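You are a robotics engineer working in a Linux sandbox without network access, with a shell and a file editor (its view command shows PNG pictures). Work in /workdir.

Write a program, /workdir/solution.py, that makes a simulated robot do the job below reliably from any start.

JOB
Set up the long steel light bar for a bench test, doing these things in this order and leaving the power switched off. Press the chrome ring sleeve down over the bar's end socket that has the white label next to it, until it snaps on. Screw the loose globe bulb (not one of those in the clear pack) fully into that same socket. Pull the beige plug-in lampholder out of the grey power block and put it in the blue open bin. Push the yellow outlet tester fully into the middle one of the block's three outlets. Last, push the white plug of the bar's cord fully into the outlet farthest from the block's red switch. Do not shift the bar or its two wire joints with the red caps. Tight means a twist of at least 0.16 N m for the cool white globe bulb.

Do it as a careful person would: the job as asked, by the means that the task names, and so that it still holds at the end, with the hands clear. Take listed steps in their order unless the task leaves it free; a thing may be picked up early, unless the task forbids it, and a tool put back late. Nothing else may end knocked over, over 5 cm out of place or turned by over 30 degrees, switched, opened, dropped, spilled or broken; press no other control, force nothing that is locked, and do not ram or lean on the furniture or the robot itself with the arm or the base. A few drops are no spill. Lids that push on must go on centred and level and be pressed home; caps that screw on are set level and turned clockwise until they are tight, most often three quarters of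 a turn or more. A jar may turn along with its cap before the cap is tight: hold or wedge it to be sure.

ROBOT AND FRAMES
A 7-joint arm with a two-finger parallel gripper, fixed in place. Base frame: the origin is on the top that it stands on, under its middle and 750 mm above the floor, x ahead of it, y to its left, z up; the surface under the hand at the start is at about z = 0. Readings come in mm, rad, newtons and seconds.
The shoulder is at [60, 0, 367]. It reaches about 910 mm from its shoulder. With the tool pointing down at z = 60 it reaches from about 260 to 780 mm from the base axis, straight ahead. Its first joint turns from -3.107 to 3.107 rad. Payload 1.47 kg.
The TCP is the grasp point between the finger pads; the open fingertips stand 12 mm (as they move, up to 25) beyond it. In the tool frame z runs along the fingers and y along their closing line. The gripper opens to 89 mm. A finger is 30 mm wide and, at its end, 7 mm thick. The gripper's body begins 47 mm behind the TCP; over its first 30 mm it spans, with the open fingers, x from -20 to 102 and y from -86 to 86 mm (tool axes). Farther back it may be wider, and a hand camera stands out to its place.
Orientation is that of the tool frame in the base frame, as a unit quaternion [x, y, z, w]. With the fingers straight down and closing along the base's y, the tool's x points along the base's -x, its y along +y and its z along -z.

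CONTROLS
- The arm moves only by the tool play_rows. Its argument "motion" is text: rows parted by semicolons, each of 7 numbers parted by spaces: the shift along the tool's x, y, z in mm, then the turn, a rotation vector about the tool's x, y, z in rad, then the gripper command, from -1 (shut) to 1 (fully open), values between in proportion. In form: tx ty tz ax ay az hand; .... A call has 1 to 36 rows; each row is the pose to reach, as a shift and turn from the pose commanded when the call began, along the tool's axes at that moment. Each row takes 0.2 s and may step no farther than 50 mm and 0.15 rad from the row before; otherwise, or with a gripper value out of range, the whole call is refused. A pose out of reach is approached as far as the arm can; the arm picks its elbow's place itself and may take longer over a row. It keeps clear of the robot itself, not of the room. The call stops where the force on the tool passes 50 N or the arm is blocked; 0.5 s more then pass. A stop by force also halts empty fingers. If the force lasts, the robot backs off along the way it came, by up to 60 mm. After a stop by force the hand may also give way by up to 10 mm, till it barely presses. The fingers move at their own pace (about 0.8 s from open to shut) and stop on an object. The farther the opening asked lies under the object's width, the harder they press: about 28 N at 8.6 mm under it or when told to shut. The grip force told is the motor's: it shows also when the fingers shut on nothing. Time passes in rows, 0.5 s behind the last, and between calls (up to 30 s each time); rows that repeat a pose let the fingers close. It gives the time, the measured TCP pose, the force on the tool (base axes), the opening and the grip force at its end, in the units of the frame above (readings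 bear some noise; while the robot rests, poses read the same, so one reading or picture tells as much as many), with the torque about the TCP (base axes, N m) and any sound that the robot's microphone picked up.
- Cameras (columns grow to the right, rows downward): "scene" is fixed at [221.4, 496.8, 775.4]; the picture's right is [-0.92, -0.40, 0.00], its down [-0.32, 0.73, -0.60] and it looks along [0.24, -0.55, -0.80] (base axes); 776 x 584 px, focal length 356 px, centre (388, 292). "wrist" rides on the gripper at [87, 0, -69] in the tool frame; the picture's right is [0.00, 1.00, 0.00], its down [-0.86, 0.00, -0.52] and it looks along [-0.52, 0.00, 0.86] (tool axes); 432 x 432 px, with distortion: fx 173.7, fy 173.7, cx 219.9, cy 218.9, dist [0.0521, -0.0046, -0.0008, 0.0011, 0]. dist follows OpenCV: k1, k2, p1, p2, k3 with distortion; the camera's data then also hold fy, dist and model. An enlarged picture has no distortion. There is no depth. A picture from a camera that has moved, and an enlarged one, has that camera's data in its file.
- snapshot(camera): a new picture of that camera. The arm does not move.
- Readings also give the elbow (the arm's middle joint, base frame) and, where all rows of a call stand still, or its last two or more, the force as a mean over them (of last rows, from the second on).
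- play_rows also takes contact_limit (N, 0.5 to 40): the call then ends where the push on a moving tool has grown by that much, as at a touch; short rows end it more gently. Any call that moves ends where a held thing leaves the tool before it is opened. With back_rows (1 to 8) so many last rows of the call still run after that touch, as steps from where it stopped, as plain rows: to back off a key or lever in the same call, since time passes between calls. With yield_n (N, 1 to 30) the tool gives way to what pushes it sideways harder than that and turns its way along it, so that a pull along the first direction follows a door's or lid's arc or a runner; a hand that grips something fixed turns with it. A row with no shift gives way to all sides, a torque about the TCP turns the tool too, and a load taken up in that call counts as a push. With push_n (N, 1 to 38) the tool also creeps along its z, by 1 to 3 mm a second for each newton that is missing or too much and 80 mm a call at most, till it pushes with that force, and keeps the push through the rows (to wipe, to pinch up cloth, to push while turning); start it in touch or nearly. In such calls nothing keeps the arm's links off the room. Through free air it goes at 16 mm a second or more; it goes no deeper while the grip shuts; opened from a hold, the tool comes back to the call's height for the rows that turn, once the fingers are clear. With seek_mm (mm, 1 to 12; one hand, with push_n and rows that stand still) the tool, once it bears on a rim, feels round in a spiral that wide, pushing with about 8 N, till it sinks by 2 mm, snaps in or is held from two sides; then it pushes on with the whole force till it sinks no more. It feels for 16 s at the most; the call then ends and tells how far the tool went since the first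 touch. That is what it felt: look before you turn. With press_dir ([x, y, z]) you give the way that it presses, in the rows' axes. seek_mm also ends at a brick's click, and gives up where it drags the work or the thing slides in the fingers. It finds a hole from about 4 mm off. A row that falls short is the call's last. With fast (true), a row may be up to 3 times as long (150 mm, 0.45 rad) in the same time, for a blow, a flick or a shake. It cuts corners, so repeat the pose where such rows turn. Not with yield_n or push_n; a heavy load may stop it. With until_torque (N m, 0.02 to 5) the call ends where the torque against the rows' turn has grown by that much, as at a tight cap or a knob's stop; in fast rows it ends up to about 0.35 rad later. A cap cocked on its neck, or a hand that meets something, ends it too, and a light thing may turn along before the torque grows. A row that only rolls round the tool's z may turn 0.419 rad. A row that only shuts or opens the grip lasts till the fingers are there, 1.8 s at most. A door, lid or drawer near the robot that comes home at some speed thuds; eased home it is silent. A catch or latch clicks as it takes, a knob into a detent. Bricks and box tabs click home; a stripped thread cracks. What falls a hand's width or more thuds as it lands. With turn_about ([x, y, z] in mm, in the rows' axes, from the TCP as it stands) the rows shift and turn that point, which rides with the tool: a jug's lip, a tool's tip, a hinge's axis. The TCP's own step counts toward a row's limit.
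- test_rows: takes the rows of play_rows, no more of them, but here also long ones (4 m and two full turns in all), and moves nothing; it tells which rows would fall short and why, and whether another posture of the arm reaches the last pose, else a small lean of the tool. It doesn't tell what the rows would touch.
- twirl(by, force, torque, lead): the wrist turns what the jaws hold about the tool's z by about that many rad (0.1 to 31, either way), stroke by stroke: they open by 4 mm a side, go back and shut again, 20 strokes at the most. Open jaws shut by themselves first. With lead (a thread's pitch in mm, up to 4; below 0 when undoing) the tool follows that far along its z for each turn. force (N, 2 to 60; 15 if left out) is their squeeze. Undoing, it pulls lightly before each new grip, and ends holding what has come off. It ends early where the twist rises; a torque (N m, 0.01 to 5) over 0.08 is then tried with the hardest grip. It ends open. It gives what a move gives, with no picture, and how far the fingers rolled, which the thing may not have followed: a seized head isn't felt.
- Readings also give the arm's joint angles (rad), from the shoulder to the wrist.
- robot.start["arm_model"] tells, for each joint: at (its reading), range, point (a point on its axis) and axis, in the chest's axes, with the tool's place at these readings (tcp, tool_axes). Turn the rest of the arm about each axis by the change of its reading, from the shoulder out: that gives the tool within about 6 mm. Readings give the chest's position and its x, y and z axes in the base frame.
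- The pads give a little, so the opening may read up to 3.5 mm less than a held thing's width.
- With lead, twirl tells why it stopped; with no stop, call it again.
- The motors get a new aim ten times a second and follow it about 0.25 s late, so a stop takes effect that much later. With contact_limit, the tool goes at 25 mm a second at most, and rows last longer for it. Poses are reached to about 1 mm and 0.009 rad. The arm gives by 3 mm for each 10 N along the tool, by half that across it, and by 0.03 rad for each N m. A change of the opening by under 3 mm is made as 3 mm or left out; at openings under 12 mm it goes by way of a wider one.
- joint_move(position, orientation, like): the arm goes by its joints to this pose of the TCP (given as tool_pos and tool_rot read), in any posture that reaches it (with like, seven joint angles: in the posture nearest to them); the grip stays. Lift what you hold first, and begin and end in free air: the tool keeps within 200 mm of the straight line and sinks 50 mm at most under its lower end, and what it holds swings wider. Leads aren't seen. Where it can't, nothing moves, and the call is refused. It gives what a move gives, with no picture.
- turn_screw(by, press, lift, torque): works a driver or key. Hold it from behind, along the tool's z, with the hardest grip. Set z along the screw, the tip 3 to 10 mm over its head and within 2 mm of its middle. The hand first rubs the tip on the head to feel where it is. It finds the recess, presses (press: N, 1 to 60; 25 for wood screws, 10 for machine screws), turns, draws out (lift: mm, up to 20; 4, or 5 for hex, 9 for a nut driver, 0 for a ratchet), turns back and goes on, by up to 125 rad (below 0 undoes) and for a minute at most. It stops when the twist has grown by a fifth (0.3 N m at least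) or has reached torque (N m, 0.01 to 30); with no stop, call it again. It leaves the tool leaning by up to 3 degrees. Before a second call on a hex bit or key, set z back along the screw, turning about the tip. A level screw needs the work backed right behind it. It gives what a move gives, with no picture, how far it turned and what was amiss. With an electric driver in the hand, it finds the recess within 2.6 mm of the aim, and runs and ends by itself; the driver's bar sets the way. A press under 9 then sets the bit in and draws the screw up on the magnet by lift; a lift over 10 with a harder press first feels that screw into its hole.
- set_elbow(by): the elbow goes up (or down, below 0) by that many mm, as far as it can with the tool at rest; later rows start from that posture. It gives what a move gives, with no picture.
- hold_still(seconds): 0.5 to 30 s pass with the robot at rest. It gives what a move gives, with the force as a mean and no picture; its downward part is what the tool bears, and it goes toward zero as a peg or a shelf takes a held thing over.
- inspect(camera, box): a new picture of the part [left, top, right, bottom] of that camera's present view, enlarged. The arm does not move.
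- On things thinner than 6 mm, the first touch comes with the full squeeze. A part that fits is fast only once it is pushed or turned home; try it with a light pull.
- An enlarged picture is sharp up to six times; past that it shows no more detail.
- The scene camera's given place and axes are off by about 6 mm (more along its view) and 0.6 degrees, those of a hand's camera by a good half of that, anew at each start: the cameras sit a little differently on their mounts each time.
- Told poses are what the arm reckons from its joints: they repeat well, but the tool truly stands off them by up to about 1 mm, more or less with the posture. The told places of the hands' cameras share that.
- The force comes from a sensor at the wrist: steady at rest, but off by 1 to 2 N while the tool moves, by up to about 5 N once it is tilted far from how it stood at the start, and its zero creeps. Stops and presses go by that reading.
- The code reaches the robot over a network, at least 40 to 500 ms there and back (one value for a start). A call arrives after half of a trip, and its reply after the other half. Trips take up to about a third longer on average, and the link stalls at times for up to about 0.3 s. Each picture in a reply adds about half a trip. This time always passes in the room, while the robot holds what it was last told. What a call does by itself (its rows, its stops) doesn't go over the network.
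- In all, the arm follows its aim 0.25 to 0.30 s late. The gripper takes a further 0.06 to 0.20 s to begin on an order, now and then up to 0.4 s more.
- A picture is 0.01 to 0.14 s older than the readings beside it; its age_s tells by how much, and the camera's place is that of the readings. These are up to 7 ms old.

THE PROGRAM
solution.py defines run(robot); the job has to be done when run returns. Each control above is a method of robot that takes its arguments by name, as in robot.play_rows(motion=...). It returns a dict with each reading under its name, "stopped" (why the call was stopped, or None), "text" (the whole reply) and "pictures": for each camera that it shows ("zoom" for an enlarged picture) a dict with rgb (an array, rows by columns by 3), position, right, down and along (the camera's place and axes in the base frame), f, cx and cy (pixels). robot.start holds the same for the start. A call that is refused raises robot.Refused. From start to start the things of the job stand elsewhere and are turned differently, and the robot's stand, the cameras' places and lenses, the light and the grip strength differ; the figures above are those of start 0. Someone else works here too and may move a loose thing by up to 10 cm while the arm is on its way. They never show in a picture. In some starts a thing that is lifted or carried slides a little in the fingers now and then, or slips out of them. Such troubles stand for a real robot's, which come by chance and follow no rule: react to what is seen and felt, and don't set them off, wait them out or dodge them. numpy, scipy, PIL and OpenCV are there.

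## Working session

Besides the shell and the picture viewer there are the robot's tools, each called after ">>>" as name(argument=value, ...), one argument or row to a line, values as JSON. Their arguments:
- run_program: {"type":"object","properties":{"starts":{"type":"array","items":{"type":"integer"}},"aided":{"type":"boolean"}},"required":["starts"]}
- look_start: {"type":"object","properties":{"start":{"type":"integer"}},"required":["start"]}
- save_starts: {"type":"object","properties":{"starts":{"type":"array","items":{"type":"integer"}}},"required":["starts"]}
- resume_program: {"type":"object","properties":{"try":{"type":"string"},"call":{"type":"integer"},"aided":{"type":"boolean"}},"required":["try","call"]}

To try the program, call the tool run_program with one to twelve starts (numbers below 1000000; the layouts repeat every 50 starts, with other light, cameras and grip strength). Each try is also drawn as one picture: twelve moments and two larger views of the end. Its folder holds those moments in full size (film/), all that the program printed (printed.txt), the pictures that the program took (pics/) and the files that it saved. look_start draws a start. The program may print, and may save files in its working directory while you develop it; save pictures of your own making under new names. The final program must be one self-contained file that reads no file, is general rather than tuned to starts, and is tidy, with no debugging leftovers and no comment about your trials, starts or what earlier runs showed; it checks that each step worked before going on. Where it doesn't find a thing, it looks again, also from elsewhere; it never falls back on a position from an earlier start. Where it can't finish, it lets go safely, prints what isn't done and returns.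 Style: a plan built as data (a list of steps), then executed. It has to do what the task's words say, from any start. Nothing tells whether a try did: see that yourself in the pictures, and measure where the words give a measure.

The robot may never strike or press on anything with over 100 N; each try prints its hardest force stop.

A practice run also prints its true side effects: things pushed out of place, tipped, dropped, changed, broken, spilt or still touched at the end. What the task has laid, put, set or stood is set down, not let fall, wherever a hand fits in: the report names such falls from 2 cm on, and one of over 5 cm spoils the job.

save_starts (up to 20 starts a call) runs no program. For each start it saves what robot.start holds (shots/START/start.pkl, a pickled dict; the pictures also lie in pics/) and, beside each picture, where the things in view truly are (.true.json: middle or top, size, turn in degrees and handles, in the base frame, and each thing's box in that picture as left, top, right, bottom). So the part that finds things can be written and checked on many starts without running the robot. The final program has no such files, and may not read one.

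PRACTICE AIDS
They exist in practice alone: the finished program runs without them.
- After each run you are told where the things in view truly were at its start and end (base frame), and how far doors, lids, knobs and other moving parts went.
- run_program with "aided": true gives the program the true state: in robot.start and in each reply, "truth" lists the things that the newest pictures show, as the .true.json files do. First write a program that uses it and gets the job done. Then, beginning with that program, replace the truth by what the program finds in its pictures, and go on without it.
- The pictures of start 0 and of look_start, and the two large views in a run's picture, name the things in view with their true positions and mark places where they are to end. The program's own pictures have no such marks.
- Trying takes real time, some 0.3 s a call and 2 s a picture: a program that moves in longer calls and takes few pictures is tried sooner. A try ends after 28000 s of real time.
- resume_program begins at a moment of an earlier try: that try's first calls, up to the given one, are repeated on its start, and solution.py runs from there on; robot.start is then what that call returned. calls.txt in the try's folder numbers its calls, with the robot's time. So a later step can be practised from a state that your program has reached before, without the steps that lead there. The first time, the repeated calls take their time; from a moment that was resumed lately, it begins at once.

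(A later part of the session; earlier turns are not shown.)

```bash
cd /workdir && cat src/5_bench*
```

```text
# ---------------------------------------------------------------- looking, taking and laying down

HOVER = 70.0                # how far a thing is lifted to be carried
Hold = namedtuple("Hold", "pose width opening squeeze penalty")     # pose: the tool's, in the thing's frame

# Furniture and clutter as (low corner, high corner, rounding), from the table under the block's origin.
FURNITURE = {
    "wall": ((440, -2000, 0), (900, 2000, 2000), 0),
    "shelf": ((190, -2000, 640), (900, 60, 900), 0),
    "brackets": ((300, -2000, 470), (900, 0, 900), 0),
    "cabinet": ((-400, -1200, 0), (900, -420, 340), 0),
    "mirror": ((335, 205, 0), (900, 1000, 600), 0),
    "lamp": ((142, 801, 400), (142, 1100, 400), 100),
    "dish": ((265, -45, 0), (435, 125, 42), 0),
    "pen": ((85, -90, 0), (105, 80, 19), 0),
    "screwdriver": ((85, -320, 0), (125, -140, 31), 0),
    "block": ((-31, -250, 0), (31, 79, BLOCK_TOP), 0),
}
LOOKOUTS = [(130, -200), (130, 50), (130, 300), (130, 550), (-130, 570), (-40, 300)]
SPARE_PLACES = [(180, 300), (190, 230), (110, 270), (120, 190), (200, 160), (230, 340), (110, 350), (190, 530)]


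def round_holds(height, width, opening, squeeze=0.0, tilts=(0,)):
    """Holds from above for an upright round thing, with the TCP this far over its origin."""
    return [Hold(Pose(height * UP, pointing_down(azimuth, tilt)), width, opening, squeeze, abs(tilt) / 10)
            for tilt in tilts for azimuth in range(0, 360, 20)]


def flat_hold(angle, side, tips, width, opening, roll=0.0, penalty=0.0):
    """A hold across a thing's y, the fingers pointing at an angle from its x toward its z.

    tips is the (x, z) of the fingertips; side puts the camera on one side or the other.
    """
    R = turn([0, 1, 0], -angle)
    pose = Pose((tips[0], 0, tips[1]), axes_from(R[:, 0], side * R[:, 2])).backed(tip_length(width))
    return Hold(Pose(R=turn([1, 0, 0], roll)) @ pose, width, opening, 0.0, penalty)


def taking(grasp):
    """The tool's way to a grasp and up from it."""
    return [grasp.backed(50).raised(60), grasp.backed(50), grasp, grasp.raised(HOVER)]


def leaving(grasp):
    return taking(grasp)[::-1]


def turned(pose, step=20):
    """A pose in all its turns about the upright."""
    return [Pose(pose.p, turn(UP, yaw) @ pose.R) for yaw in range(0, 360, step)]


def rest_of(thing, pose):
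    """Which of its rests a thing is in."""
    return max(thing.rests, key=lambda rest: rest.R[2] @ pose.R[2])


class Bench:
    """The robot at the bench: what it has found there, and how it handles loose things."""

    def __init__(self, robot):
        self.arm = Arm(robot)
        self.eye, self.room = Eye(self.arm), self.arm.room
        self.block = self.floor = self.bar = None
        self.places = {}        # where each loose thing was last seen
        self.laid = []          # the poses that things have been laid down in
        self.load = None        # the thing in the hand,
        self.hold = None        # how it was taken,
        self.held = None        # and its pose in the tool frame

    # Looking

    def go(self, poses):
        """Travels to the best of some (penalty, pose) that the arm finds a way to."""
        self.arm.approach([(cost, [[pose]], pose) for cost, pose in poses], self.arm.width)

    def overlook(self, azimuth):
        """Brings the hand high over the table, at about this azimuth."""
        below = self.arm.kin.shoulder * (1, 1, 0)
        self.go([(abs(aside) / 15 + out / 60 + lower / 60,
                  Pose(below + (334 + out) * level(azimuth + aside) + (311 - lower) * UP,
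                       pointing_down(azimuth + aside, 15)))
                 for aside in (0, 10, -10, 20, -20) for out in (0, 60) for lower in (0, 40, 80, 120)])

    def look_at(self, point, distance, slant=10, swing=0):
        """Brings the camera before a point, slanted from the side that lies `swing` off the far one."""
        if not self.load and self.arm.opening < 50:
            self.arm.grip(60)
        azimuth = azimuth_of(point - self.arm.kin.shoulder) + swing
        self.go([(abs(aside) / 60 + abs(over) / 15 + farther / 30,
                  self.eye.pose_to_see(point, distance + farther, azimuth + aside, slant + over))
                 for aside in range(-150, 181, 30) for over in (0, 10, 20, 30, -15, -30, -45) for farther in (0, 60)])

    def on_bench(self, point):
        x, y, _ = self.floor.local(point)
        return -330 < x < 320 and -420 < y < 720 and self.room.gap_to("stand", point) > 0

    def note(self, thing, pose):
        """Keeps a thing's place, and keeps the arm clear of it."""
        self.places[thing.name] = pose
        self.room.put(thing.name, pose, *thing.bulk)

    def find(self, thing, near):
        """Where a loose thing lies: sought where it was last seen, or near a point, then everywhere."""
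        last = self.places.get(thing.name)
        if last and (pose := self.examine(thing, last.p)):
            return pose
        start = near if last is None else last.p
        lookouts = sorted((self.floor([x, y, 0]) for x, y in LOOKOUTS), key=lambda point: norm(point - start))
        for centre in [start, *lookouts]:
            centre = np.r_[centre[:2], thing.rests[0].p[2]]
            try:
                self.look_at(centre, 300)
            except OutOfReach:
                continue
            views = [self.eye.zoom(centre, 140)] if thing.colour is BRASS else [self.eye.wide()]
            for match in search(thing, views, centre, 280, self.on_bench)[:2]:
                if match.score > 0.6 * thing.least and (pose := self.examine(thing, match.pose.p)):
                    return pose
        raise Trouble(f"the {thing.name} is not to be found")

    def examine(self, thing, point):
        """A close look from above at what may be the thing; gives its pose or None."""
        for _ in range(2):
            try:
                self.look_at(point, 130 + 1.5 * thing.radius, slant=0)
            except OutOfReach:
                break
            view = self.eye.zoom(point, thing.radius + 25)
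            matches = search(thing, [view], point, 20, self.on_bench, self.places.get(thing.name))
            if not matches or (best := matches[0]).score < thing.least:
                break
            if norm((best.pose.p - point)[:2]) < 22:
                self.note(thing, best.pose)
                return best.pose
            point = best.pose.p
        return None

    def track(self, thing, pose):
        """The thing's exact pose if it still lies about there, else None."""
        twist = 0 if thing.colour is None else 8
        view = self.eye.zoom(pose.p, thing.radius + 5)
        best = fit(thing.outline, [view], pose, (4, 4, 0, 0, 0, twist), 1.5, keep=2)[0]
        if best.score < thing.least:
            return None
        if thing is TESTER and not label_fits(view, best.pose):
            self.note(thing, best.pose @ lying(180, 0))
            return None
        self.note(thing, best.pose)
        return best.pose

    def stands_in(self, thing, seat):
        """Whether a thing that was let go or lost over a seat is seen to stand in it."""
        last = self.places.get(thing.name)
        if self.load or last is None or norm((last.p - seat.p)[:2]) > 25:
            return False
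        self.look_at(seat.p, 190, slant=30)
        best = fit(thing.outline, [self.eye.zoom(seat.p, thing.radius + 15)], seat.raised(7), (3, 3, 9, 0, 0, 0), 1.5)[0]
        if best.score > 0.7 * thing.least:
            self.note(thing, best.pose)
        return best.score > 0.7 * thing.least

    # Taking

    def pick(self, thing, holds, then=lambda grasp: []):
        """Goes to a thing at its noted place and shuts the fingers on it, in the best of some holds.

        `then` gives the poses that the tool has to reach after the lift.
        """
        arm, pose = self.arm, self.places[thing.name]
        options = [(hold.penalty, [taking(pose @ hold.pose) + then(pose @ hold.pose)], hold) for hold in holds]
        self.hold = hold = arm.approach(options, holds[0].opening, skip=[thing.name])
        arm.grip(hold.opening)
        for stop in 0, 1:
            arm.line(taking(pose @ hold.pose)[stop])
            pose = self.track(thing, pose)
            if pose is None:
                raise Moved(f"the {thing.name} is no longer where it was")
        way = taking(pose @ hold.pose)
        arm.settle(way[1])
        if arm.line(way[2], stride=8, touch=5) and norm(arm.pose.p - way[2].p) > 3:
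            arm.line(way[1])
            raise Moved(f"the fingers met something on the way to the {thing.name}")
        if abs(arm.grip(hold.squeeze) - hold.width) > 4:
            arm.grip(hold.opening)
            arm.line(way[1])
            raise Moved(f"the fingers did not shut on the {thing.name}")
        self.room.remove(thing.name)
        self.load, self.hold = thing, hold._replace(width=arm.width)
        self.held = hold.pose.inverse().moved((pose.p - (arm.pose @ hold.pose.inverse()).p) @ arm.pose.R * (1, 0, 1))

    def still_held(self):
        """Tells whether the thing is still in the hand; if not, notes where it was lost."""
        if self.load and self.arm.width < self.hold.width - 4:
            below = (self.arm.pose @ self.held).p * (1, 1, 0)
            self.places[self.load.name], self.load = self.load.rests[0].moved(below), None
        return self.load is not None

    def check_hold(self):
        name = self.load.name
        if not self.still_held():
            raise Trouble(f"the {name} slipped out of the fingers")

    def lift(self, height=HOVER):
        self.arm.line(self.arm.pose.raised(height), stride=20)
        self.check_hold()

    def follow_slide(self):
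        """Looks at the held thing, and takes into account how it has slid in the fingers."""
        thing, tool = self.load, self.arm.pose
        view = self.eye.zoom(tool(self.held.p), thing.radius + 5)
        view.clear[:] = 1       # what lies between the fingers is never hidden by them
        upright, across = axes_from(-UP, np.cross(UP, tool.R[:, 1])), 0 if thing.colour is None else 12
        straight, tipped = (fit(thing.outline, [view], tool @ self.held, (across, 1, 12, 0, tip, 0), 1.5,
                                axes=upright, keep=8)[0] for tip in (0, 15))
        best = tipped if tipped.score > 1.15 * straight.score else straight
        if best.score < 0.8 * thing.least:
            raise BadHold(f"the {thing.name} does not sit well in the fingers")
        now = tool.inverse() @ best.pose
        now.p[1] = self.held.p[1]
        if best is tipped or norm(now.p - self.held.p) > 2:
            self.held = now

    # Laying down

    def tool_for(self, pose):
        """The tool's pose that puts the held thing in this pose."""
        return pose @ self.held.inverse()

    def tow(self, way):
        """Takes the held thing along straight lines through some poses of the tool."""
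        for pose in way:
            stopped = self.arm.line(pose, stride=15)
            self.check_hold()
            if stopped:
                raise Trouble(f"the {self.load.name} is caught on something")

    def carry(self, targets, then=lambda pose: [], skip=(), lead=HOVER * UP):
        """Takes the held thing over the best of some (penalty, pose), and gives that pose.

        It stops short of that pose by `lead`. `then` gives further ways of the tool that have
        to be open with the thing there.
        """
        options = [(cost, [[self.tool_for(pose).moved(lead), *leaving(self.tool_for(pose))[1:]], *then(pose)], pose)
                   for cost, pose in targets]
        try:
            return self.arm.approach(options, self.hold.opening, skip)
        finally:
            self.check_hold()

    def line_up(self, pose, height):
        """Holds the thing exactly this far over a pose."""
        self.arm.line(self.tool_for(pose).raised(height + 10), stride=20, touch=4)
        self.check_hold()
        self.follow_slide()
        self.arm.line(self.tool_for(pose).raised(height), stride=10, touch=3)
        self.arm.settle(self.tool_for(pose).raised(height))

    def touch_down(self, pose, force=2.5, beyond=10):
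        """Lowers the thing till it bears; gives how far over the pose that is."""
        tool = self.tool_for(pose)
        self.arm.line(tool.raised(-beyond), stride=2, touch=force)
        self.check_hold()
        return self.arm.pose.p[2] - tool.p[2]

    def slide_over(self, pose):
        """Brings the thing over a pose at its present height."""
        tool = self.tool_for(pose)
        self.arm.settle(Pose(np.r_[tool.p[:2], self.arm.pose.p[2]], tool.R))

    def sink_into(self, seat, play):
        """Lowers the thing onto a round seat, and tries a little aside for as long as it bears on the rim."""
        lowest = np.inf
        for shift in [0, *(size * level(azimuth) for size in (play, 2 * play) for azimuth in range(0, 720, 144))]:
            self.slide_over(seat.moved(shift))
            height = self.touch_down(seat.moved(shift), force=3)
            if height < 5:
                return
            if height < lowest - 3:
                seat, lowest = seat.moved(shift), height
            self.arm.nudge(5 * UP)
        raise BadHold(f"the {self.load.name} keeps catching on the socket's rim")

    def let_go(self):
        """Opens the fingers and draws them back and up; gives the pose that the thing was left in."""
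        arm, pose = self.arm, self.arm.pose @ self.held
        arm.grip(self.hold.opening)
        self.note(self.load, pose)
        self.load = None
        for stop in leaving(arm.pose)[2:]:
            arm.line(stop, stride=25)
        return pose

    def set_down(self, pose):
        """Lowers the held thing to a pose on the table and leaves it there."""
        thing = self.load
        self.arm.line(self.tool_for(pose).raised(20), stride=20, touch=4)
        self.check_hold()
        self.touch_down(pose)
        self.laid.append(pose)
        left = self.let_go()
        self.note(thing, Pose(np.r_[left.p[:2], pose.p[2]], pose.R))

    def wear(self, pose):
        """A penalty for laying a thing as it has been laid before, which did not get it further."""
        return 2 * sum(norm(pose.p - old.p) < 10 and pose.angle_to(old) < 10 for old in self.laid)

    def spare_poses(self, rest):
        """Poses in a rest on the free part of the table, as (penalty, pose)."""
        places = [self.floor([x, y, 0]) for x, y in SPARE_PLACES]
        free = [place for place in places if self.room.gaps(place[None], skip=["table"])[0] > 55]
        return [(i / 5 + self.wear(pose), pose) for i, place in enumerate(free) for pose in turned(rest.moved(place), 30)]

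    def lay(self, rest, next_holds=()):
        """Sets the held thing down on a free place, so that one can take it in the next hold."""
        def retaking(pose):
            return [taking(pose @ hold.pose) for hold in next_holds[:1]]

        self.set_down(self.carry(self.spare_poses(rest), retaking))
```

```bash
cd /workdir && cat src/6_job*
```

```text
# ---------------------------------------------------------------- the job

def tester_hold(angle, tips, roll=0.0, side=-1, penalty=0.0):
    """A hold of the tester; rolled by a quarter turn, it goes across its thinner way."""
    width = 27 if 45 < roll % 180 < 135 else 31
    return flat_hold(angle, side, tips, width, width + 22, roll, penalty)


def moving_holds(angle, tips, roll=0.0):
    """Holds of the tester from above, tilted by more or less."""
    return [tester_hold(angle + tilt, tips, roll + lean, side, abs(tilt) / 15 + abs(lean) / 4)
            for tilt in (0, 15, -15, 30, -30) for side in (1, -1) for lean in (0, 15, -15)]


def plug_hold(side, pitch, roll):
    """A hold of the plug from above. Where it leans aside, the lower finger keeps close to the plug, off the cord."""
    height = abs(roll) / 7 + abs(pitch) / 4 - 5
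    hold = flat_hold(pitch - 90, side, (0, height), 23, 31, roll, abs(roll) / 8 + abs(pitch) / 15 + (side < 0))
    return hold._replace(pose=hold.pose.moved((0, roll / 5, 0)))


def in_outlet(y, front, facing):
    """The pose, in the block's frame, of a thing whose point `front` is pushed home onto an outlet."""
    return Pose((0, y, 0), axes_from(np.array([facing, 0.0, 0.0]), -UP)) @ Pose(-np.array(front))


SLEEVE_HOLDS = round_holds(11, 49.5, 66, tilts=(0, 10, 20, 30))
BULB_HOLDS = round_holds(5, 76.5, FULL_OPENING, squeeze=70)
LAMPHOLDER_HOLDS = round_holds(-11, 35, 52, tilts=(0, 10, -10, 20, -20, 30, -30))
BULB_PITCH = 3.6
BULB_TWIST = 0.26           # N m; well over what counts as tight

# What goes into an outlet has to be taken aslant, and the tester from lying label down. For each way
# that such a thing may lie: the holds that bring it on, how it then lies (None: it is ready to
# go in), and holds that only move it to where the arm can reach those.
TESTER_TURNS = {
    LABEL_DOWN: ([tester_hold(29, (-4, -1.5))], None, moving_holds(-90, (-12, -3), 180)),
    ON_ITS_END: ([tester_hold(123, (-16, -1.5))], LABEL_DOWN, moving_holds(180, (-16, 0))),
    LEANING_BACK: ([tester_hold(133, (-14, -1.5))], LABEL_DOWN, moving_holds(195, (-16, 0))),
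    LEANING_OVER: ([tester_hold(118, (-16, -1.5))], LABEL_DOWN, moving_holds(165, (-16, 0))),
    **{rest: ([tester_hold(-147, (-16, 1.5), roll)], ON_ITS_END, moving_holds(-90, (-12, -3), roll))
       for rest, roll in ((LABEL_UP, 0), (ON_ONE_SIDE, -90), (ON_OTHER_SIDE, 90))},
}
PLUG_FROM_ABOVE = [plug_hold(*choice)
                   for choice in grid((1, -1), (0, 12, -12, 24, -24), (0, 7, -7, 14, -14, 19, -19))]
PLUG_ASLANT = flat_hold(-31, 1, (4.5, 9.5), 23, 34)
PLUG_TURNS = {PLUG.rests[0]: ([PLUG_ASLANT], None, PLUG_FROM_ABOVE)}

# seat: its pose when home, in the block's frame; lead: from where it is brought there; prongs: their length;
# back: how far that lies behind its origin; opening: that of the fingers as they come down on its back.
Insert = namedtuple("Insert", "thing turns seat lead prongs back opening")
TESTER_INSERT = Insert(TESTER, TESTER_TURNS, in_outlet(0, (17.5, 0, -2.5), -1), (0, 0, HOVER), 18.5, 36, 0)
PLUG_INSERT = Insert(PLUG, PLUG_TURNS, in_outlet(OUTLET_PITCH, (9, 0, 0), 1), (110, 190, 35), 16, 25, 30)

# The cord runs round the red caps and under their wires, so it has to be drawn out low and from slack.
PLUG_CROSSING = [(-148, 123, 34), (-80, 91, 74), (10, 81, 84), (90, 80, 70), (165, 72, 58)]     # x, y, heading by the bar
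PLUG_PARKS = [(230, 340), (200, 315), (250, 375), (165, 290), (200, 400)]       # from the table under the block
PLUG_LIFT = 25.0
CORD_WIDTH = 4.9


class Job(Bench):
    """The steps of the job. Each raises Trouble unless it has seen or felt that it worked."""

    def __init__(self, robot):
        super().__init__(robot)
        self.blows = 0          # pushes made on the sleeve
        self.screwed = 0.0      # rad that the bulb has been turned by
        self.pulled = False     # whether the lampholder has left its outlet

    # Getting to know the bench

    def survey(self):
        """Finds the block and the bar from high above."""
        views = []
        self.room.put("things", Pose(), (150, -900, 0), (900, 900, 130))
        self.room.put("shelf", Pose(), (400, -900, 640), (900, 250, 900))
        self.arm.line(self.arm.pose.raised(min(0.0, 260 - self.arm.pose.p[2])))
        sweep = [-50, 10, 65] if azimuth_of(self.arm.pose.p) < 10 else [65, 10, -50]
        for azimuth in [*sweep, 90, 40, -20, -80]:
            try:
                self.overlook(azimuth)
            except OutOfReach:
                continue
            views.append(self.eye.wide())
            if len(views) >= 3 and (block := search_block(views)).score > 0.35:
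                self.set_block(block.pose)
                if (bar := search_bar(views, self.on_bench)).score > 0.25:
                    self.set_bar(bar.pose)
                    return self.room.put("things", self.floor, (90, -420, 0), (320, 720, 100))
        raise Trouble("the power block and the light bar are not both to be found")

    def set_block(self, pose):
        self.block, self.floor = pose, standing(*pose.p[:2], 0, pose.yaw)
        for name, solid in FURNITURE.items():
            self.room.put(name, self.floor, *solid)
        self.note(LAMPHOLDER, LAMPHOLDER.rests[0].moved(self.floor([0, -OUTLET_PITCH, 0])))

    def set_bar(self, pose):
        self.bar = pose
        self.room.put("bar", pose, (-53, -23.5, -RIM_HEIGHT), (53, 460, 20 - RIM_HEIGHT))
        self.room.put("socket", pose, (-8, -8, -RIM_HEIGHT), (8, 8, -10), 10)
        self.room.put("other sockets", pose, (-10, 137, -RIM_HEIGHT), (10, 440, -10), 10)

    def by_bar(self, x, y, height=0.0):
        """A point given in the bar's frame, at a height over the table."""
        return self.bar([x, y, height - RIM_HEIGHT])

    def learn_mount(self):
        """Looks at the two free outlets from five sides, which fixes their place and the camera's mount."""
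        middle, views, poses = self.block([0, OUTLET_PITCH / 2, 0]), [], []
        for distance, slant, swing in (260, 20, 0), (190, 30, 70), (170, 10, 0), (190, 30, -70), (260, 35, 130):
            try:
                self.look_at(middle, distance, slant, swing)
            except OutOfReach:
                continue
            view = self.eye.zoom(middle, 60)
            match = fit(OUTLETS, [view], poses[-1] if poses else self.block, (12, 12, 2, 0, 0, 2), 1.5)[0]
            if match.score > 0.4:
                views.append(view), poses.append(match.pose)
        if len(views) < 3:
            raise Trouble("the outlets are not clearly seen")
        self.eye.mount, block = calibrate(OUTLETS, views, poses, BLOCK_TOP)
        self.set_block(block)

    def find_loose_things(self):
        """Finds what stands about, so that the hand can go low round it."""
        self.find(BIN, self.floor([200, -30, 0]))
        self.find(TESTER, self.floor([100, 150, 0]))
        self.find(BULB, self.by_bar(120, -120))
        self.room.remove("things")

    def find_socket(self):
        """The exact place of the labelled socket, from close above."""
        self.look_at(self.bar.p, 190)
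        match = fit(SOCKET, [self.eye.zoom(self.bar.p, 45)], self.bar, (15, 15, 0, 0, 0, 0), 1.5)[0]
        if match.score < 0.3:
            raise Trouble("the socket is not clearly seen")
        self.set_bar(match.pose)

    def fetch(self, thing, holds, near, then=lambda grasp: []):
        """Finds a thing and takes hold of it, following it if it is moved meanwhile."""
        for _ in range(4):
            self.find(thing, near)
            try:
                return self.pick(thing, holds, then)
            except Moved as trouble:
                print(f"Looking again: {trouble}.")
                across = self.hold.pose.R[:, 1]
                holds = [hold._replace(penalty=hold.penalty + abs(hold.pose.R[:, 1] @ across)) for hold in holds]
        raise Trouble(f"the {thing.name} could not be taken")

    # The sleeve and the bulb

    def press_sleeve(self):
        arm = self.arm
        if self.stands_in(SLEEVE, Pose(self.bar.p + 2.5 * UP)):
            self.pick(SLEEVE, SLEEVE_HOLDS)
            self.lift()
        elif not self.load:
            self.find_socket()
            self.fetch(SLEEVE, SLEEVE_HOLDS, self.bar.p)
            self.lift()
        seat = self.carry([(0, pose) for pose in turned(Pose(self.bar.p + 2.5 * UP))], skip=["socket", "bar"])
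        self.line_up(seat, 26)
        arm.listen()
        self.sink_into(seat, 1.5)
        if not arm.heard("snap"):
            # The snap takes more force than the fingers can keep up, so the push is a brisk one.
            run_up, follow = (50, 24) if self.blows else (16, 20)
            self.blows += 1
            arm.line(arm.pose.raised(run_up), stride=10)
            self.check_hold()
            arm.nudge(-(run_up + follow) * UP, fast=run_up + follow > 50)
        if not arm.heard("snap"):
            raise BadHold("the sleeve did not snap on")
        self.let_go()
        self.note(SLEEVE, seat)

    def set_bulb(self):
        if self.stands_in(BULB, Pose(self.bar.p + 40 * UP)):
            return
        if not self.load:
            self.find_socket()
            self.fetch(BULB, BULB_HOLDS, self.bar.p)
            self.lift()
        seat = self.carry([(0, pose) for pose in turned(Pose(self.bar.p + 44.5 * UP))])
        self.line_up(seat, 25)
        self.sink_into(seat, 2)
        self.arm.nudge(-UP)
        self.screw(min(2.5, 2.7 - self.arm.q[6]), 0.2, until_torque=0.1)
        self.let_go()

    def tighten_bulb(self):
        arm = self.arm
        centre = np.r_[self.bar.p[:2], self.places[BULB.name].p[2]]
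        grasps = turned(Pose(centre + 5 * UP, pointing_down(0)))
        arm.grip(FULL_OPENING)
        grasp = arm.approach([(0, [taking(grasp)], grasp) for grasp in grasps], FULL_OPENING, [BULB.name])
        arm.line(grasp, stride=10, touch=5)
        for _ in range(10):
            self.roll(-1.8 - arm.q[6], 0.4)
            arm.settle(Pose(centre + 5 * UP, pointing_down(arm.pose.yaw)))
            arm.grip(70)
            idle, before = arm.moment[2], self.screwed
            arm.nudge(-0.8 * UP)
            stopped = self.screw(3.6, 0.12, until_torque=0.1)
            while stopped and arm.q[6] < 2.8 and abs(arm.moment[2] - idle) < BULB_TWIST:
                self.screw(0.05, 0.05)
            centre[2] -= (self.screwed - before) * BULB_PITCH / (2 * np.pi)
            self.note(BULB, Pose(centre))
            twist = abs(arm.moment[2] - idle)
            arm.grip(FULL_OPENING)
            if twist >= BULB_TWIST:
                break
        else:
            raise Trouble("the bulb does not get tight")
        self.room.put(BULB.name, Pose(centre), *BULB.bulk[:2], 46)      # the least push on it would shift the bar
        arm.line(arm.pose.raised(100), stride=25)

    def roll(self, angle, stride, lead=0.0, **options):
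        """Turns the tool about its own axis by so many rad, going down a thread of this lead."""
        angles = np.linspace(0, angle, int(abs(angle) / stride - 1e-6) + 2)[1:]
        return self.arm.play([(0, 0, a * lead / (2 * np.pi), 0, 0, a) for a in angles], **options)

    def screw(self, angle, stride, **options):
        """Turns the bulb down its thread; tells whether that was stopped."""
        before = self.arm.q[6]
        stopped = self.roll(angle, stride, BULB_PITCH, **options)
        self.screwed += self.arm.q[6] - before
        return stopped

    # The lampholder

    def bin_lampholder(self):
        arm = self.arm
        place = self.find(BIN, self.floor([200, -30, 0]))
        if not self.load:
            self.pull_lampholder()
        tools = [(abs(aside) / 20, Pose(place.p - 25 * UP, pointing_down(place.yaw + flip + aside)))
                 for flip in (0, 180) for aside in (0, 15, -15)]
        seat = self.carry([(cost, tool @ self.held) for cost, tool in tools], skip=[BIN.name])
        if self.track(BIN, place) is None:
            raise Trouble("the bin has moved")
        arm.line(self.tool_for(seat).raised(20), stride=10, touch=4)
        if self.touch_down(seat, beyond=20) > 20:
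            raise Trouble("the lampholder met the bin's rim")
        self.let_go()

    def pull_lampholder(self):
        arm = self.arm
        self.pick(LAMPHOLDER, LAMPHOLDER_HOLDS)
        arm.listen()
        arm.line(arm.pose.raised(40), stride=20)
        self.pulled = arm.heard("pop")
        if not self.pulled:
            self.load = None
            raise Trouble("the lampholder did not come out")
        self.lift(40)

    # The tester and the plug

    def plug_in(self, insert):
        seat = self.block @ insert.seat
        if not self.stands_in(insert.thing, seat):
            if not self.load:
                self.make_ready(insert)
            self.carry([(0, seat.raised(insert.prongs - 6))], skip=["block", TESTER.name], lead=self.block.R @ insert.lead)
            self.start_in_outlet(insert)
        self.press_home(insert)

    def make_ready(self, insert):
        """Takes and lays down a thing till it can be lifted in the hold from which it goes in."""
        thing = insert.thing
        for _ in range(12):
            rest = rest_of(thing, self.find(thing, self.floor([150, 250, 0])))
            holds, goal, moving = insert.turns[rest]
            try:
                try:
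                    self.pick(thing, holds)
                except OutOfReach:
                    goal = rest
                    self.pick(thing, moving)
            except Moved as trouble:
                print(f"Looking again: {trouble}.")
                continue
            self.lift(PLUG_LIFT if thing is PLUG else HOVER)
            if goal is None:
                return
            self.lay(goal, insert.turns[goal][0])
        raise Trouble(f"the {thing.name} could not be taken in the right hold")

    def start_in_outlet(self, insert):
        """Puts the held thing's prongs into an outlet, far enough for it to stand there."""
        arm, seat = self.arm, self.block @ insert.seat
        self.line_up(seat, insert.prongs + 6)
        arm.listen()
        for shift in 0, 4, -4:
            aim = seat.moved(shift * self.block.R[:, 0])
            self.slide_over(aim)
            height = self.touch_down(aim, force=3, beyond=0)
            if height > insert.prongs - 4:
                touched = arm.pose.p[2]
                arm.play(np.zeros((3, 6)), push_n=10, seek_mm=4, press_dir=(-UP @ arm.pose.R).tolist())
                height += arm.pose.p[2] - touched
            if height <= insert.prongs - 4:
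                arm.press(13)
                arm.add_load(-0.9)
                if self.is_caught():
                    return self.let_go()
            arm.line(self.tool_for(aim).raised(insert.prongs + 6), stride=6)
            self.check_hold()
            self.follow_slide()
        raise BadHold(f"the {self.load.name} did not find the slots")

    def is_caught(self):
        """Whether the held thing's prongs are in the slots, which then hold it from both sides."""
        places = []
        for shift in 2.5, -5, 2.5:
            self.arm.nudge(shift * self.block.R[:, 1])
            places.append(self.arm.pose.p)
        return norm(places[1] - places[0]) < 2

    def press_home(self, insert):
        """Presses with the fingertips on the back of a thing that stands in an outlet till it snaps in."""
        arm, seat = self.arm, self.block @ insert.seat
        if not arm.heard("snap"):
            back = seat([-insert.back, 0, 0])
            clearance = self.places[insert.thing.name].p[2] - seat.p[2] + 4
            options = []
            for azimuth, tilt in grid(range(0, 360, 90), (0, 8, -8, 16, -16, 24, -24)):
                tool = Pose(back, pointing_down(self.block.yaw + azimuth, tilt)).backed(tip_length(0))
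                if insert.opening == 0:
                    tool = tool.moved(15 * np.sign(tool.R[2, 0]) * tool.R[:, 0] * (tilt != 0))
                if insert.opening == 0 or azimuth % 180:
                    play = tool.moved(-15 * level(azimuth_of(tool.p)))
                    options.append((abs(tilt) / 16, [[tool.raised(70), tool, play]], tool))
            arm.grip(insert.opening)
            tool = arm.approach(options, insert.opening, [insert.thing.name])
            arm.settle(tool.raised(70))
            arm.line(tool.raised(clearance), stride=10, touch=4)
            arm.grip(0)
            if arm.line(tool.raised(-3), stride=2, touch=3):
                arm.press(37)
                if not arm.heard("snap") and not arm.reply["stopped"]:
                    arm.add_load(0.6)
                arm.add_load(-1)
            arm.grip(insert.opening)
            arm.line(tool.raised(70), stride=15)
        if not arm.heard("snap"):
            raise Trouble(f"the {insert.thing.name} did not snap in")
        self.note(insert.thing, seat)
        arm.listen()

    # The cord

    def lay(self, rest, next_holds=()):
        """The plug is towed to its place: its cord, if lifted, would lift the wires and their caps."""
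        if self.load is not PLUG:
            return super().lay(rest, next_holds)

        def retaking(pose):
            return [taking(pose @ standing(0, 0, yaw=spring) @ PLUG_ASLANT.pose) for spring in (0, -10, -20)]

        def towing(pose):
            round_bulb = self.by_bar(160, -20, PLUG_LIFT) + self.tool_for(pose).p - pose.p * (1, 1, 0)
            beside_bar = self.bar.local(arm.pose.p)[1] > 0
            return curve(arm.pose, [round_bulb] * int(beside_bar), self.tool_for(pose).raised(PLUG_LIFT))

        arm = self.arm
        parks = [(i / 3 + abs(aside) / 40, self.floor @ standing(x, y, yaw=90 + aside) @ rest)
                 for i, (x, y) in enumerate(PLUG_PARKS) for aside in (0, 10, -10, 20, -20, 40, -40)]
        parks = [(cost + self.wear(pose), pose) for cost, pose in parks]
        try:
            pose = arm.choose([(cost, [[arm.pose, *towing(pose), *leaving(self.tool_for(pose))[1:]], *retaking(pose)], pose)
                               for cost, pose in parks], self.hold.opening)[0]
            self.tow(towing(pose))
        except OutOfReach:
            pose = self.carry(parks, retaking)
        self.set_down(pose)

    def cross_bar(self):
        """Takes the plug low over the bar, to the side from which the cord can be drawn out."""
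        def crossing(grasp):
            flip = 180 * (grasp.R[:, 0] @ self.places[PLUG.name].R[:, 0] < 0)
            ahead = [stop for stop in PLUG_CROSSING[:-1] if stop[0] > self.bar.local(grasp.p)[0] + 20]
            return [self.arm.leant(self.by_bar(x, y, 33), pointing_down(self.bar.yaw + heading + flip))
                    for x, y, heading in [*ahead, PLUG_CROSSING[-1]]]

        if not self.load:
            self.fetch(PLUG, PLUG_FROM_ABOVE, self.by_bar(-195, 135), crossing)
            self.lift(PLUG_LIFT)
        self.tow(crossing(self.arm.pose))
        carried = self.arm.pose @ self.held
        self.set_down(Pose(np.r_[carried.p[:2], PLUG.rests[0].p[2]], carried.R))

    def pay_out(self, far):
        """Carries cord out beyond the red caps till its loop lies at y = far, so that the plug draws on slack."""
        for _ in range(5):
            lack = far - self.loop_end()
            if lack < 18:
                return
            middle = self.by_bar(-245, 115)
            self.look_at(middle, 280, slant=0)
            view, options = self.eye.zoom(middle, 140), []
            for y in range(40, 215, 25):
                guess = Pose(self.by_bar(-255, y), self.bar.R)
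                strand = fit(CORD, [view], guess, (110, 0, 0, 0, 0, 50), 2, axes=self.bar.R)[0]
                if strand.score > 0.42 and self.room.gap_to("stand", strand.pose.p) > 25:
                    options += self.cord_ways(strand.pose, min(90 + 1.3 * lack, 230))
            self.carry_cord(*self.arm.approach(options, 36))
        raise Trouble("the cord does not stay out")

    def loop_end(self):
        """How far along the bar the cord's loop reaches."""
        middle = self.by_bar(-145, 320)
        self.look_at(middle, 280, slant=0)
        guess = Pose(middle, self.bar.R @ turn(UP, 90))
        strand = fit(CORD, [self.eye.zoom(middle, 140)], guess, (0, 130, 0, 0, 0, 50), 2, axes=self.bar.R)[0]
        if strand.score < 0.35:
            raise Trouble("the cord's loop is not clearly seen")
        return self.bar.local(strand.pose.p)[1]

    def cord_ways(self, strand, wanted):
        """Options for taking the cord at a place and carrying it about the wanted distance along its loop."""
        arm, options, (x, y, _) = self.arm, [], self.bar.local(strand.p)
        for flip, end_y in grid((0, 180), (290, 270, 250, 230)):
            R = pointing_down(strand.yaw + 90 + flip)
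            grasp = arm.leant(strand.p, R, R[:, 1])
            stops = [(min(x + 20, -190), (y + end_y) / 2, 88), (0.45 * x - 78, end_y, 72)]
            way = [arm.leant(self.by_bar(x, y, 32), pointing_down(self.bar.yaw + heading + flip)) for x, y, heading in stops]
            way.append(way[-1].raised(-24))
            cost = (abs(np.hypot(stops[1][0] - x, end_y - y) - wanted) + 290 - end_y) / 30
            options.append((cost, [[grasp.raised(80), grasp, *way, way[-1].raised(100)]], (grasp, way)))
        return options

    def carry_cord(self, grasp, way):
        arm = self.arm
        arm.grip(36)
        arm.line(grasp.raised(15), stride=20)
        arm.line(grasp.raised(-6), stride=2, touch=3)
        arm.nudge(0.7 * UP)
        arm.grip(0)
        for pose in [arm.pose.raised(20), *way]:
            if abs(arm.width - CORD_WIDTH) > 2.5 or arm.line(pose, stride=15):
                break
        arm.grip(36)
        arm.line(arm.pose.raised(100), stride=25)

    def draw_cord(self):
        """Draws the slack through under the wires by taking the plug halfway to the block."""
        if not self.load:
            self.fetch(PLUG, PLUG_FROM_ABOVE, self.by_bar(*PLUG_CROSSING[-1][:2]))
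            self.lift(PLUG_LIFT)
        self.lay(PLUG.rests[0])

    # Ending, and getting out of trouble

    def stand_clear(self):
        self.arm.grip(60)
        self.overlook(0)

    def recover(self, afresh):
        """After trouble: brings the hand up; to begin afresh, lays down what it holds."""
        arm = self.arm
        del arm.refused[:-2]
        if not self.still_held():
            arm.line(arm.pose.raised(max(0.0, 170 - arm.pose.p[2])), stride=15)
            return
        carried = (arm.pose @ self.held).p
        low = self.load is PLUG and self.room.gap_to("block", carried) > 60
        arm.line(arm.pose.raised(max(0.0, (8 + PLUG_LIFT if low else 110) - carried[2])), stride=10)
        if self.load is TESTER or afresh and self.load is not LAMPHOLDER:
            self.lay(rest_of(self.load, self.places[self.load.name]))

    def give_up(self):
        """Sets down what the hand holds, at worst right where it is, and lifts the hand."""
        with suppress(Trouble):
            if self.still_held():
                self.lay(rest_of(self.load, self.places[self.load.name]))
        with suppress(Trouble):
            if self.still_held():
                self.arm.line(self.arm.pose.raised(-self.arm.pose.p[2]), stride=10, touch=3)
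                self.let_go()
        with suppress(Trouble):
            self.recover(False)


# needed: whether the plan has to end when the step fails.
Step = namedtuple("Step", "title action tries needed", defaults=[True])


def build_plan(job):
    return [
        Step("find the power block and the light bar", job.survey, 2),
        Step("measure the outlets", job.learn_mount, 2),
        Step("find the bin, the tester and the bulb", job.find_loose_things, 2),
        Step("press the sleeve onto the labelled socket", job.press_sleeve, 6),
        Step("set the bulb in that socket", job.set_bulb, 6),
        Step("screw the bulb tight", job.tighten_bulb, 3),
        Step("move the lampholder from the block to the bin", job.bin_lampholder, 6),
        Step("push the tester into the middle outlet", partial(job.plug_in, TESTER_INSERT), 8),
        Step("bring the plug across the bar", job.cross_bar, 5),
        Step("pay out slack cord", partial(job.pay_out, 350), 3, needed=False),
        Step("draw the cord halfway", job.draw_cord, 5),
        Step("pay out more cord", partial(job.pay_out, 360), 3, needed=False),
        Step("push the plug into the outlet farthest from the switch", partial(job.plug_in, PLUG_INSERT), 8),
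        Step("take the hand away", job.stand_clear, 2, needed=False),
    ]


def carry_out(job, step):
    """Does a step, with its further tries; tells whether it is done."""
    for attempt in range(step.tries):
        try:
            step.action()
            return True
        except Trouble as trouble:
            print(f"While trying to {step.title}: {trouble}.")
            afresh = isinstance(trouble, BadHold) or attempt % 3 == 2
        try:
            job.recover(afresh)
        except Trouble as trouble:
            print(f"While clearing up: {trouble}.")
    return False


def run(robot):
    job = Job(robot)
    plan = build_plan(job)
    for index, step in enumerate(plan):
        if not carry_out(job, step) and step.needed:
            job.give_up()
            print("Not done:", "; ".join(left.title for left in plan[index:]))
            return
    print("The job is done.")
```

```bash
cd /workdir && cat dev.py | head -120; cat sm.sh; cat res.py; ls runs/068_start7 runs/068_start7/film; cat runs/068_start7/printed.txt | head -30
```

```text
# ================================================================ development only
import pickle as _pickle, time as _time, traceback as _tb, base64 as _b64, zlib as _zlib
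np.set_printoptions(precision=1, suppress=True, linewidth=220)
_LOG = open('log.txt', 'w'); _SHOTS = []; _T0 = _time.process_time(); _print = print
SCENE = True; RESUME = None; FIRST = 0; LAST = 99; _STATES = {}
def log(*a):
    _LOG.write(' '.join(str(x) for x in a) + '\n'); _LOG.flush()
def print(*a):
    log('PRINT', *a); _print(*a)
def _caller():
    return '>'.join(f.name for f in _tb.extract_stack()[:-2] if f.name not in ('<module>', 'run', '_run', 'call', 'play', 'wrap', '<lambda>', 'view_of', 'carry_out', '_carry', '_fs2', '_sh2') and 'solution' in f.filename)[-70:]
class Recorder:
    def __init__(s, robot):
        s._r = robot; s.start = robot.start; s.Refused = robot.Refused; s.n = 0; s.last = robot.start; s.truth = None
    def __getattr__(s, name):
        def call(**kw):
            s.n += 1
            try: r = getattr(s._r, name)(**kw)
            except s.Refused as e:
                log('#%d' % s.n, name, 'REFUSED', e, _caller(), kw.get('like')); raise
            known = ('time', 'tool_', 'contact_force', 'moment', 'gripper_w', 'finger_f', 'joint angles', 'elbow', 'joints allow', 'chest', 'truth', 'mean force', 'stops so far', 'picture', 'zoom', 'wrist')
            extra = [l[:150] for l in r['text'].split('\n') if l and not l.startswith(known)]
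            if name in ('inspect', 'snapshot'):
                pic = list(r['pictures'].values())[-1]; s.truth = r.get('truth')
                _SHOTS.append(dict(n=s.n, tag=_caller(), pic=pic, p=s.last['tool_pos'], rot=s.last['tool_rot'], w=s.last['gripper_width'], truth=r.get('truth'), fits=[], mount=(_JOB[0].eye.mount.p, _JOB[0].eye.mount.R)))
                log('#%d' % s.n, 'pic', len(_SHOTS) - 1, _caller())
                caps = [(t['name'][:5], t['centre'][:2]) for t in r.get('truth') or [] if ('splice' in t['name'] or 'vanity' in t['name']) and 'centre' in t]
                ref = dict(white=(-67, 630), black=(-54.5, 656), vanit=(17, 664))
                if caps and _JOB[0].bar is not None and _STATES and max(_STATES) >= 8: log('   CAPS', *sorted('%s %s' % (n, (np.array(c) - (_JOB[0].block.p[:2] / 5).round() * 5 - ref[n]).astype(int).tolist()) for n, c in caps))
            elif 'tool_pos' in r:
                s.last = r
                log('#%d' % s.n, name[:5], _caller(), 't%.0f' % r['time'], np.array(r['tool_pos']), 'F', np.array(r['contact_force']), 'M', r['moment'], 'w', r['gripper_width'], 'q', np.round(r['joint angles'], 2).tolist(), extra or '')
            else: log('#%d' % s.n, name, r['text'])
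            return r
        return call
_NAMES = dict(SLEEVE='chrome socket sleeve', BULB='cool white globe bulb', LAMPHOLDER='plug-in lampholder', BIN='parts bin', TESTER='outlet tester', PLUG='extension cord plug', SOCKET='fourth lampholder', OUTLETS='middle bench outlet')
def _oname(o):
    for k, v in globals().items():
        if k.isupper() and (v is o or getattr(v, 'outline', None) is o): return k
def _report(name, m):
    if m.pose is None: return log('   SEE', name, 'none')
    _SHOTS[-1]['fits'].append((name, m.pose.p, m.pose.R, m.score))
    t = [(x['centre'], x.get('yaw'), x.get('tilt')) for x in _JOB[0].arm.robot.truth or [] if x['name'] == _NAMES.get(name) and 'centre' in x]
    log('   SEE', name, '%.2f' % m.score, m.pose.p, 'yaw %.0f' % m.pose.yaw, 'up', np.round(m.pose.R[2], 2).tolist(), 'TRUE %s' % t if t else '')
_fit = fit; _search = search; _JOB = [None]
def fit(outline, *a, **k):
    r = _fit(outline, *a, **k)
    if not _tb.extract_stack()[-2].name.startswith(('search', '<listcomp>')): _report(_oname(outline), r[0])
    return r
def search(thing, *a, **k):
    t = _time.process_time(); r = _search(thing, *a, **k)
    for m in r[:2] or [Match(None, 0)]: _report(_oname(thing.outline), m)
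    if _time.process_time() - t > 3: log('   slow search %.0f' % (_time.process_time() - t))
    return r
_choose = Arm.choose
def _ch(self, options, *a, **k):
    t = _time.process_time()
    try: return _choose(self, options, *a, **k)
    finally:
        if _time.process_time() - t > 3: log('   slow choose %.0f' % (_time.process_time() - t), len(options))
Arm.choose = _ch
def _enc(v):
    if isinstance(v, Pose): return ('Pose', v.p, v.R)
    if isinstance(v, dict): return {k: _enc(x) for k, x in v.items()}
    if type(v) in (tuple, list): return type(v)(_enc(x) for x in v)
    return v
def _dec(v):
    if isinstance(v, tuple) and len(v) == 3 and isinstance(v[0], str) and v[0] == 'Pose': return Pose(v[1], v[2])
    if isinstance(v, dict): return {k: _dec(x) for k, x in v.items()}
    if type(v) in (tuple, list): return type(v)(_dec(x) for x in v)
    return v
_carry = carry_out; _Job = Job; _plan = build_plan
def carry_out(job, step):
    i = [s.title for s in _plan(job)].index(step.title)
    if not FIRST <= i <= LAST: return True
    rec = job.arm.robot
    st = {k: v for k, v in rec.start.items() if k not in ('truth', 'pictures')}
    st['pictures'] = {k: {**p, 'rgb': None} for k, p in rec.start['pictures'].items()}
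    _STATES[i] = dict(n=rec.n, start=st, job=_enc({k: v for k, v in vars(job).items() if k not in ('arm', 'eye', 'room', 'load', 'hold', 'held', 'seeming')}), solids=_enc(job.room.solids), mount=_enc(job.eye.mount), opening=job.arm.opening)
    log('STEP', i, step.title, 'after call', rec.n)
    r = _carry(job, step)
    if i == 5: log('NOTE screwed %.1f' % job.screwed)
    if i == 12 and SCENE and r:
        job.look_at(job.by_bar(-75, 205), 300); job.eye.wide()
    return r
def Job(robot):
    if RESUME:
        S = _pickle.loads(_zlib.decompress(_b64.b64decode(RESUME))); now = robot.start
        for p in S['start']['pictures'].values(): p['rgb'] = np.zeros((432, 432, 3), np.uint8)
        robot.start = S['start']; robot.n = S['n']
    job = _JOB[0] = _Job(robot)
    if RESUME:
        vars(job).update(_dec(S['job'])); job.room.solids.update(_dec(S['solids'])); job.eye.mount = _dec(S['mount']); job.arm.opening = S['opening']; job.arm.take(now); job.arm.aim = job.arm.pose
        for k in set(job.room.solids) - set(S['solids']): job.room.remove(k)
    return job
_run = run
def run(robot):
    try: _run(Recorder(robot))
    except Exception: print(_tb.format_exc())
    finally:
        log('CPU', _time.process_time() - _T0); _pickle.dump(_SHOTS, open('shots.pkl', 'wb')); _pickle.dump(_STATES, open('states.pkl', 'wb'))
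_fs = Bench.follow_slide
_OFF = dict(sleeve=(0, 0, -11), bulb=(0, 0, -11.5), tester=(-1.5, 0, 0), plug=(0, 0, 0), lampholder=(0, 0, -28))
def _fs2(self):
    h = self.held; name = self.load.name
    try: _fs(self)
    finally:
        tool = self.arm.pose; t = [x for x in self.arm.robot.truth or [] if x['name'] == _NAMES[name.upper()] and 'centre' in x]
        log('   HELD', name, 'world error of new held', t and np.array(t[0]['centre']) - tool(self.held(_OFF[name])), 'tilt', t and t[0].get('tilt'), 'SLID %s deg %.1f' % (tool.R @ (self.held.p - h.p), self.held.angle_to(h)) if h is not self.held else '')
Bench.follow_slide = _fs2
#!/bin/bash
# sm.sh RUNPREFIX : one block per start
for d in /workdir/runs/$1*; do
  echo "== $(basename $d) calls $(grep -c '^#' $d/log.txt) t$(grep -oE ' t[0-9]+ ' $d/log.txt | tail -1 | tr -d ' t') $(grep CPU $d/log.txt | cut -c1-8) $(grep NOTE $d/log.txt | cut -c6-) refused $(grep -c REFUSED $d/log.txt) | $(grep CAPS $d/log.txt | tail -1 | cut -c9-)"
  grep PRINT $d/log.txt | sed -E 's/PRINT (While trying to )?//' | cut -c1-${W:-140} | uniq -c | sed 's/^ *1 /  /'
done
# res.py RUNDIR STEP [LAST]  -> hooks.py
import sys,pickle,zlib,base64,glob
d=sorted(glob.glob('runs/'+sys.argv[1]+'*'))[0]; i=int(sys.argv[2]); S=pickle.load(open(d+'/states.pkl','rb'))[i]
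open('hooks.py','w').write('RESUME=%r\nFIRST=%d\nLAST=%s\n'%(base64.b64encode(zlib.compress(pickle.dumps(S))),i,sys.argv[3] if len(sys.argv)>3 else 99))
print(d,'call',S['n'])
runs/068_start7:
calls.txt
film
film.png
log.txt
pics
printed.txt
shots.pkl
solution.py
states.pkl

runs/068_start7/film:
00_0s.png
01_37s.png
02_83s.png
03_106s.png
04_147s.png
05_207s.png
06_287s.png
07_401s.png
08_551s.png
09_645s.png
10_755s.png
11_853s.png
While trying to press the sleeve onto the labelled socket: the sleeve did not snap on.
Looking again: the fingers met something on the way to the plug.
Looking again: the fingers met something on the way to the plug.
Looking again: the fingers met something on the way to the plug.
Looking again: the fingers met something on the way to the plug.
While trying to bring the plug across the bar: the plug could not be taken.
Looking again: the fingers met something on the way to the plug.
Looking again: the fingers met something on the way to the plug.
Looking again: the fingers met something on the way to the plug.
Looking again: the fingers met something on the way to the plug.
While trying to bring the plug across the bar: the plug could not be taken.
Looking again: the fingers met something on the way to the plug.
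Looking again: the fingers met something on the way to the plug.
Looking again: the fingers met something on the way to the plug.
Looking again: the fingers met something on the way to the plug.
While trying to bring the plug across the bar: the plug could not be taken.
Looking again: the fingers met something on the way to the plug.
Looking again: the fingers met something on the way to the plug.
Looking again: the fingers met something on the way to the plug.
Looking again: the fingers met something on the way to the plug.
While trying to bring the plug across the bar: the plug could not be taken.
Looking again: the fingers met something on the way to the plug.
Looking again: the fingers met something on the way to the plug.
Looking again: the fingers met something on the way to the plug.
Looking again: the fingers met something on the way to the plug.
While trying to bring the plug across the bar: the plug could not be taken.
Not done: bring the plug across the bar; pay out slack cord; draw the cord halfway; pay out more cord; push the plug into the outlet farthest from the switch; take the hand away
```

```bash
cd /workdir && cat lg2.sh sp.py off.py; grep -n "STEP" runs/068_start7/log.txt
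```

```text
#!/bin/bash
# lg2.sh RUN FROMSTEP TOSTEP PATTERN
awk "/STEP $2 /,/STEP $3 /" runs/$1/log.txt | grep -E "${4:-.}" | sed -E "s/ M \[[^]]*\]//; s/ q \[[^]]*\]//; s/play_ //; s/ up \[0.0, 0.0, 1.0\]//; s/: the force on the tool changed by as much.*/ touch/; s/; the commanded pose.*//; s/\.0([],)])/\1/g; s/  +/ /g" | cut -c1-${W:-150}
import pickle,sys,glob,cv2,numpy as np,lib
from dv import *
# sp.py RUNGLOB idx|all cols size [raw]
d=sys.argv[1]; ds=(glob.glob('runs/'+d) or sorted(glob.glob('runs/'+d+'*'))) if d!='-' else [sorted(glob.glob('runs/*'))[-1]]
cols=int(sys.argv[3]); sz=int(sys.argv[4]) if len(sys.argv)>4 else 432
ims=[]
for d in ds:
    o=pickle.load(open(d+'/shots.pkl','rb'))
    a=sys.argv[2]
    idx=range(len(o)) if a=='all' else range(*[int(v) for v in a.split(':')]) if a[0].isdigit() and ':' in a else [int(i) for i in a.split(',')] if a[-1].isdigit() else [i for i,s in enumerate(o) if re.search(a,s['tag'])]
    for i in idx:
        if i>=len(o): continue
        s=o[i]; v=View(s['pic'],Pose(s['p'],Rotation.from_quat(s['rot']).as_matrix()),s['w'],Pose(*s.get('mount',())))
        items=[(getattr(getattr(lib,n),'outline',getattr(lib,n)),Pose(p,R)) for n,p,R,sc in s.get('fits',[])[:2]] if len(sys.argv)<6 else []
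        if s['pic']['rgb'].shape[0]!=s['pic']['rgb'].shape[1]: im=cv2.resize(np.ascontiguousarray(gam(s['pic']['rgb'])[...,::-1]),(sz*4//3,sz),interpolation=cv2.INTER_AREA)
        else: im=overlay(v,items,sz,False)
        cv2.putText(im,'%s:%d %s'%(d.split('start')[1],i,' '.join('%.2f'%f[3] for f in s.get('fits',[])[:2])),(3,14),0,.5,(0,255,255)); ims.append(im)
sheet(ims,cols)
# offline Job rebuilt from a saved step state
import pickle,glob,time,numpy as np
from lib import *
np.set_printoptions(precision=2,suppress=True,linewidth=200)
def _dec(v):
    if isinstance(v, tuple) and len(v) == 3 and isinstance(v[0], str) and v[0] == 'Pose': return Pose(v[1], v[2])
    if isinstance(v, dict): return {k: _dec(x) for k, x in v.items()}
    if type(v) in (tuple, list): return type(v)(_dec(x) for x in v)
    return v
class R: Refused=RuntimeError
def job(run,step):
    S=pickle.load(open(sorted(glob.glob('runs/'+run+'*'))[0]+'/states.pkl','rb'))[step]
    for p in S['start']['pictures'].values(): p['rgb']=np.zeros((432,432,3),np.uint8)
    r=R(); r.start=S['start']; j=Job(r); vars(j).update(_dec(S['job'])); j.room.solids.clear(); j.room.solids.update(_dec(S['solids'])); j.eye.mount=_dec(S['mount']); return j
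def why(j,path,opening,skip=()):
    a=j.arm
    for p in path:
        gs={n:a.hand_gap(p,opening,[m for m in j.room.solids if m not in (n,'table')]) for n in j.room.solids if n not in (*skip,'table')}
        n=min(gs,key=gs.get); qs=a.kin.postures(p)
        print(p.p,'wrist %.0f'%norm(p.backed(247).p-a.kin.shoulder),n,'%.0f'%gs[n],[(q.round(1).tolist(),round(a.link_gap(q,skip))) for q in qs[:2]])
1:STEP 0 find the power block and the light bar after call 0
11:STEP 1 measure the outlets after call 9
31:STEP 2 find the bin, the tester and the bulb after call 23
55:STEP 3 press the sleeve onto the labelled socket after call 36
144:STEP 4 set the bulb in that socket after call 107
179:STEP 5 screw the bulb tight after call 134
208:STEP 6 move the lampholder from the block to the bin after call 161
238:STEP 7 push the tester into the middle outlet after call 186
397:STEP 8 bring the plug across the bar after call 325
```

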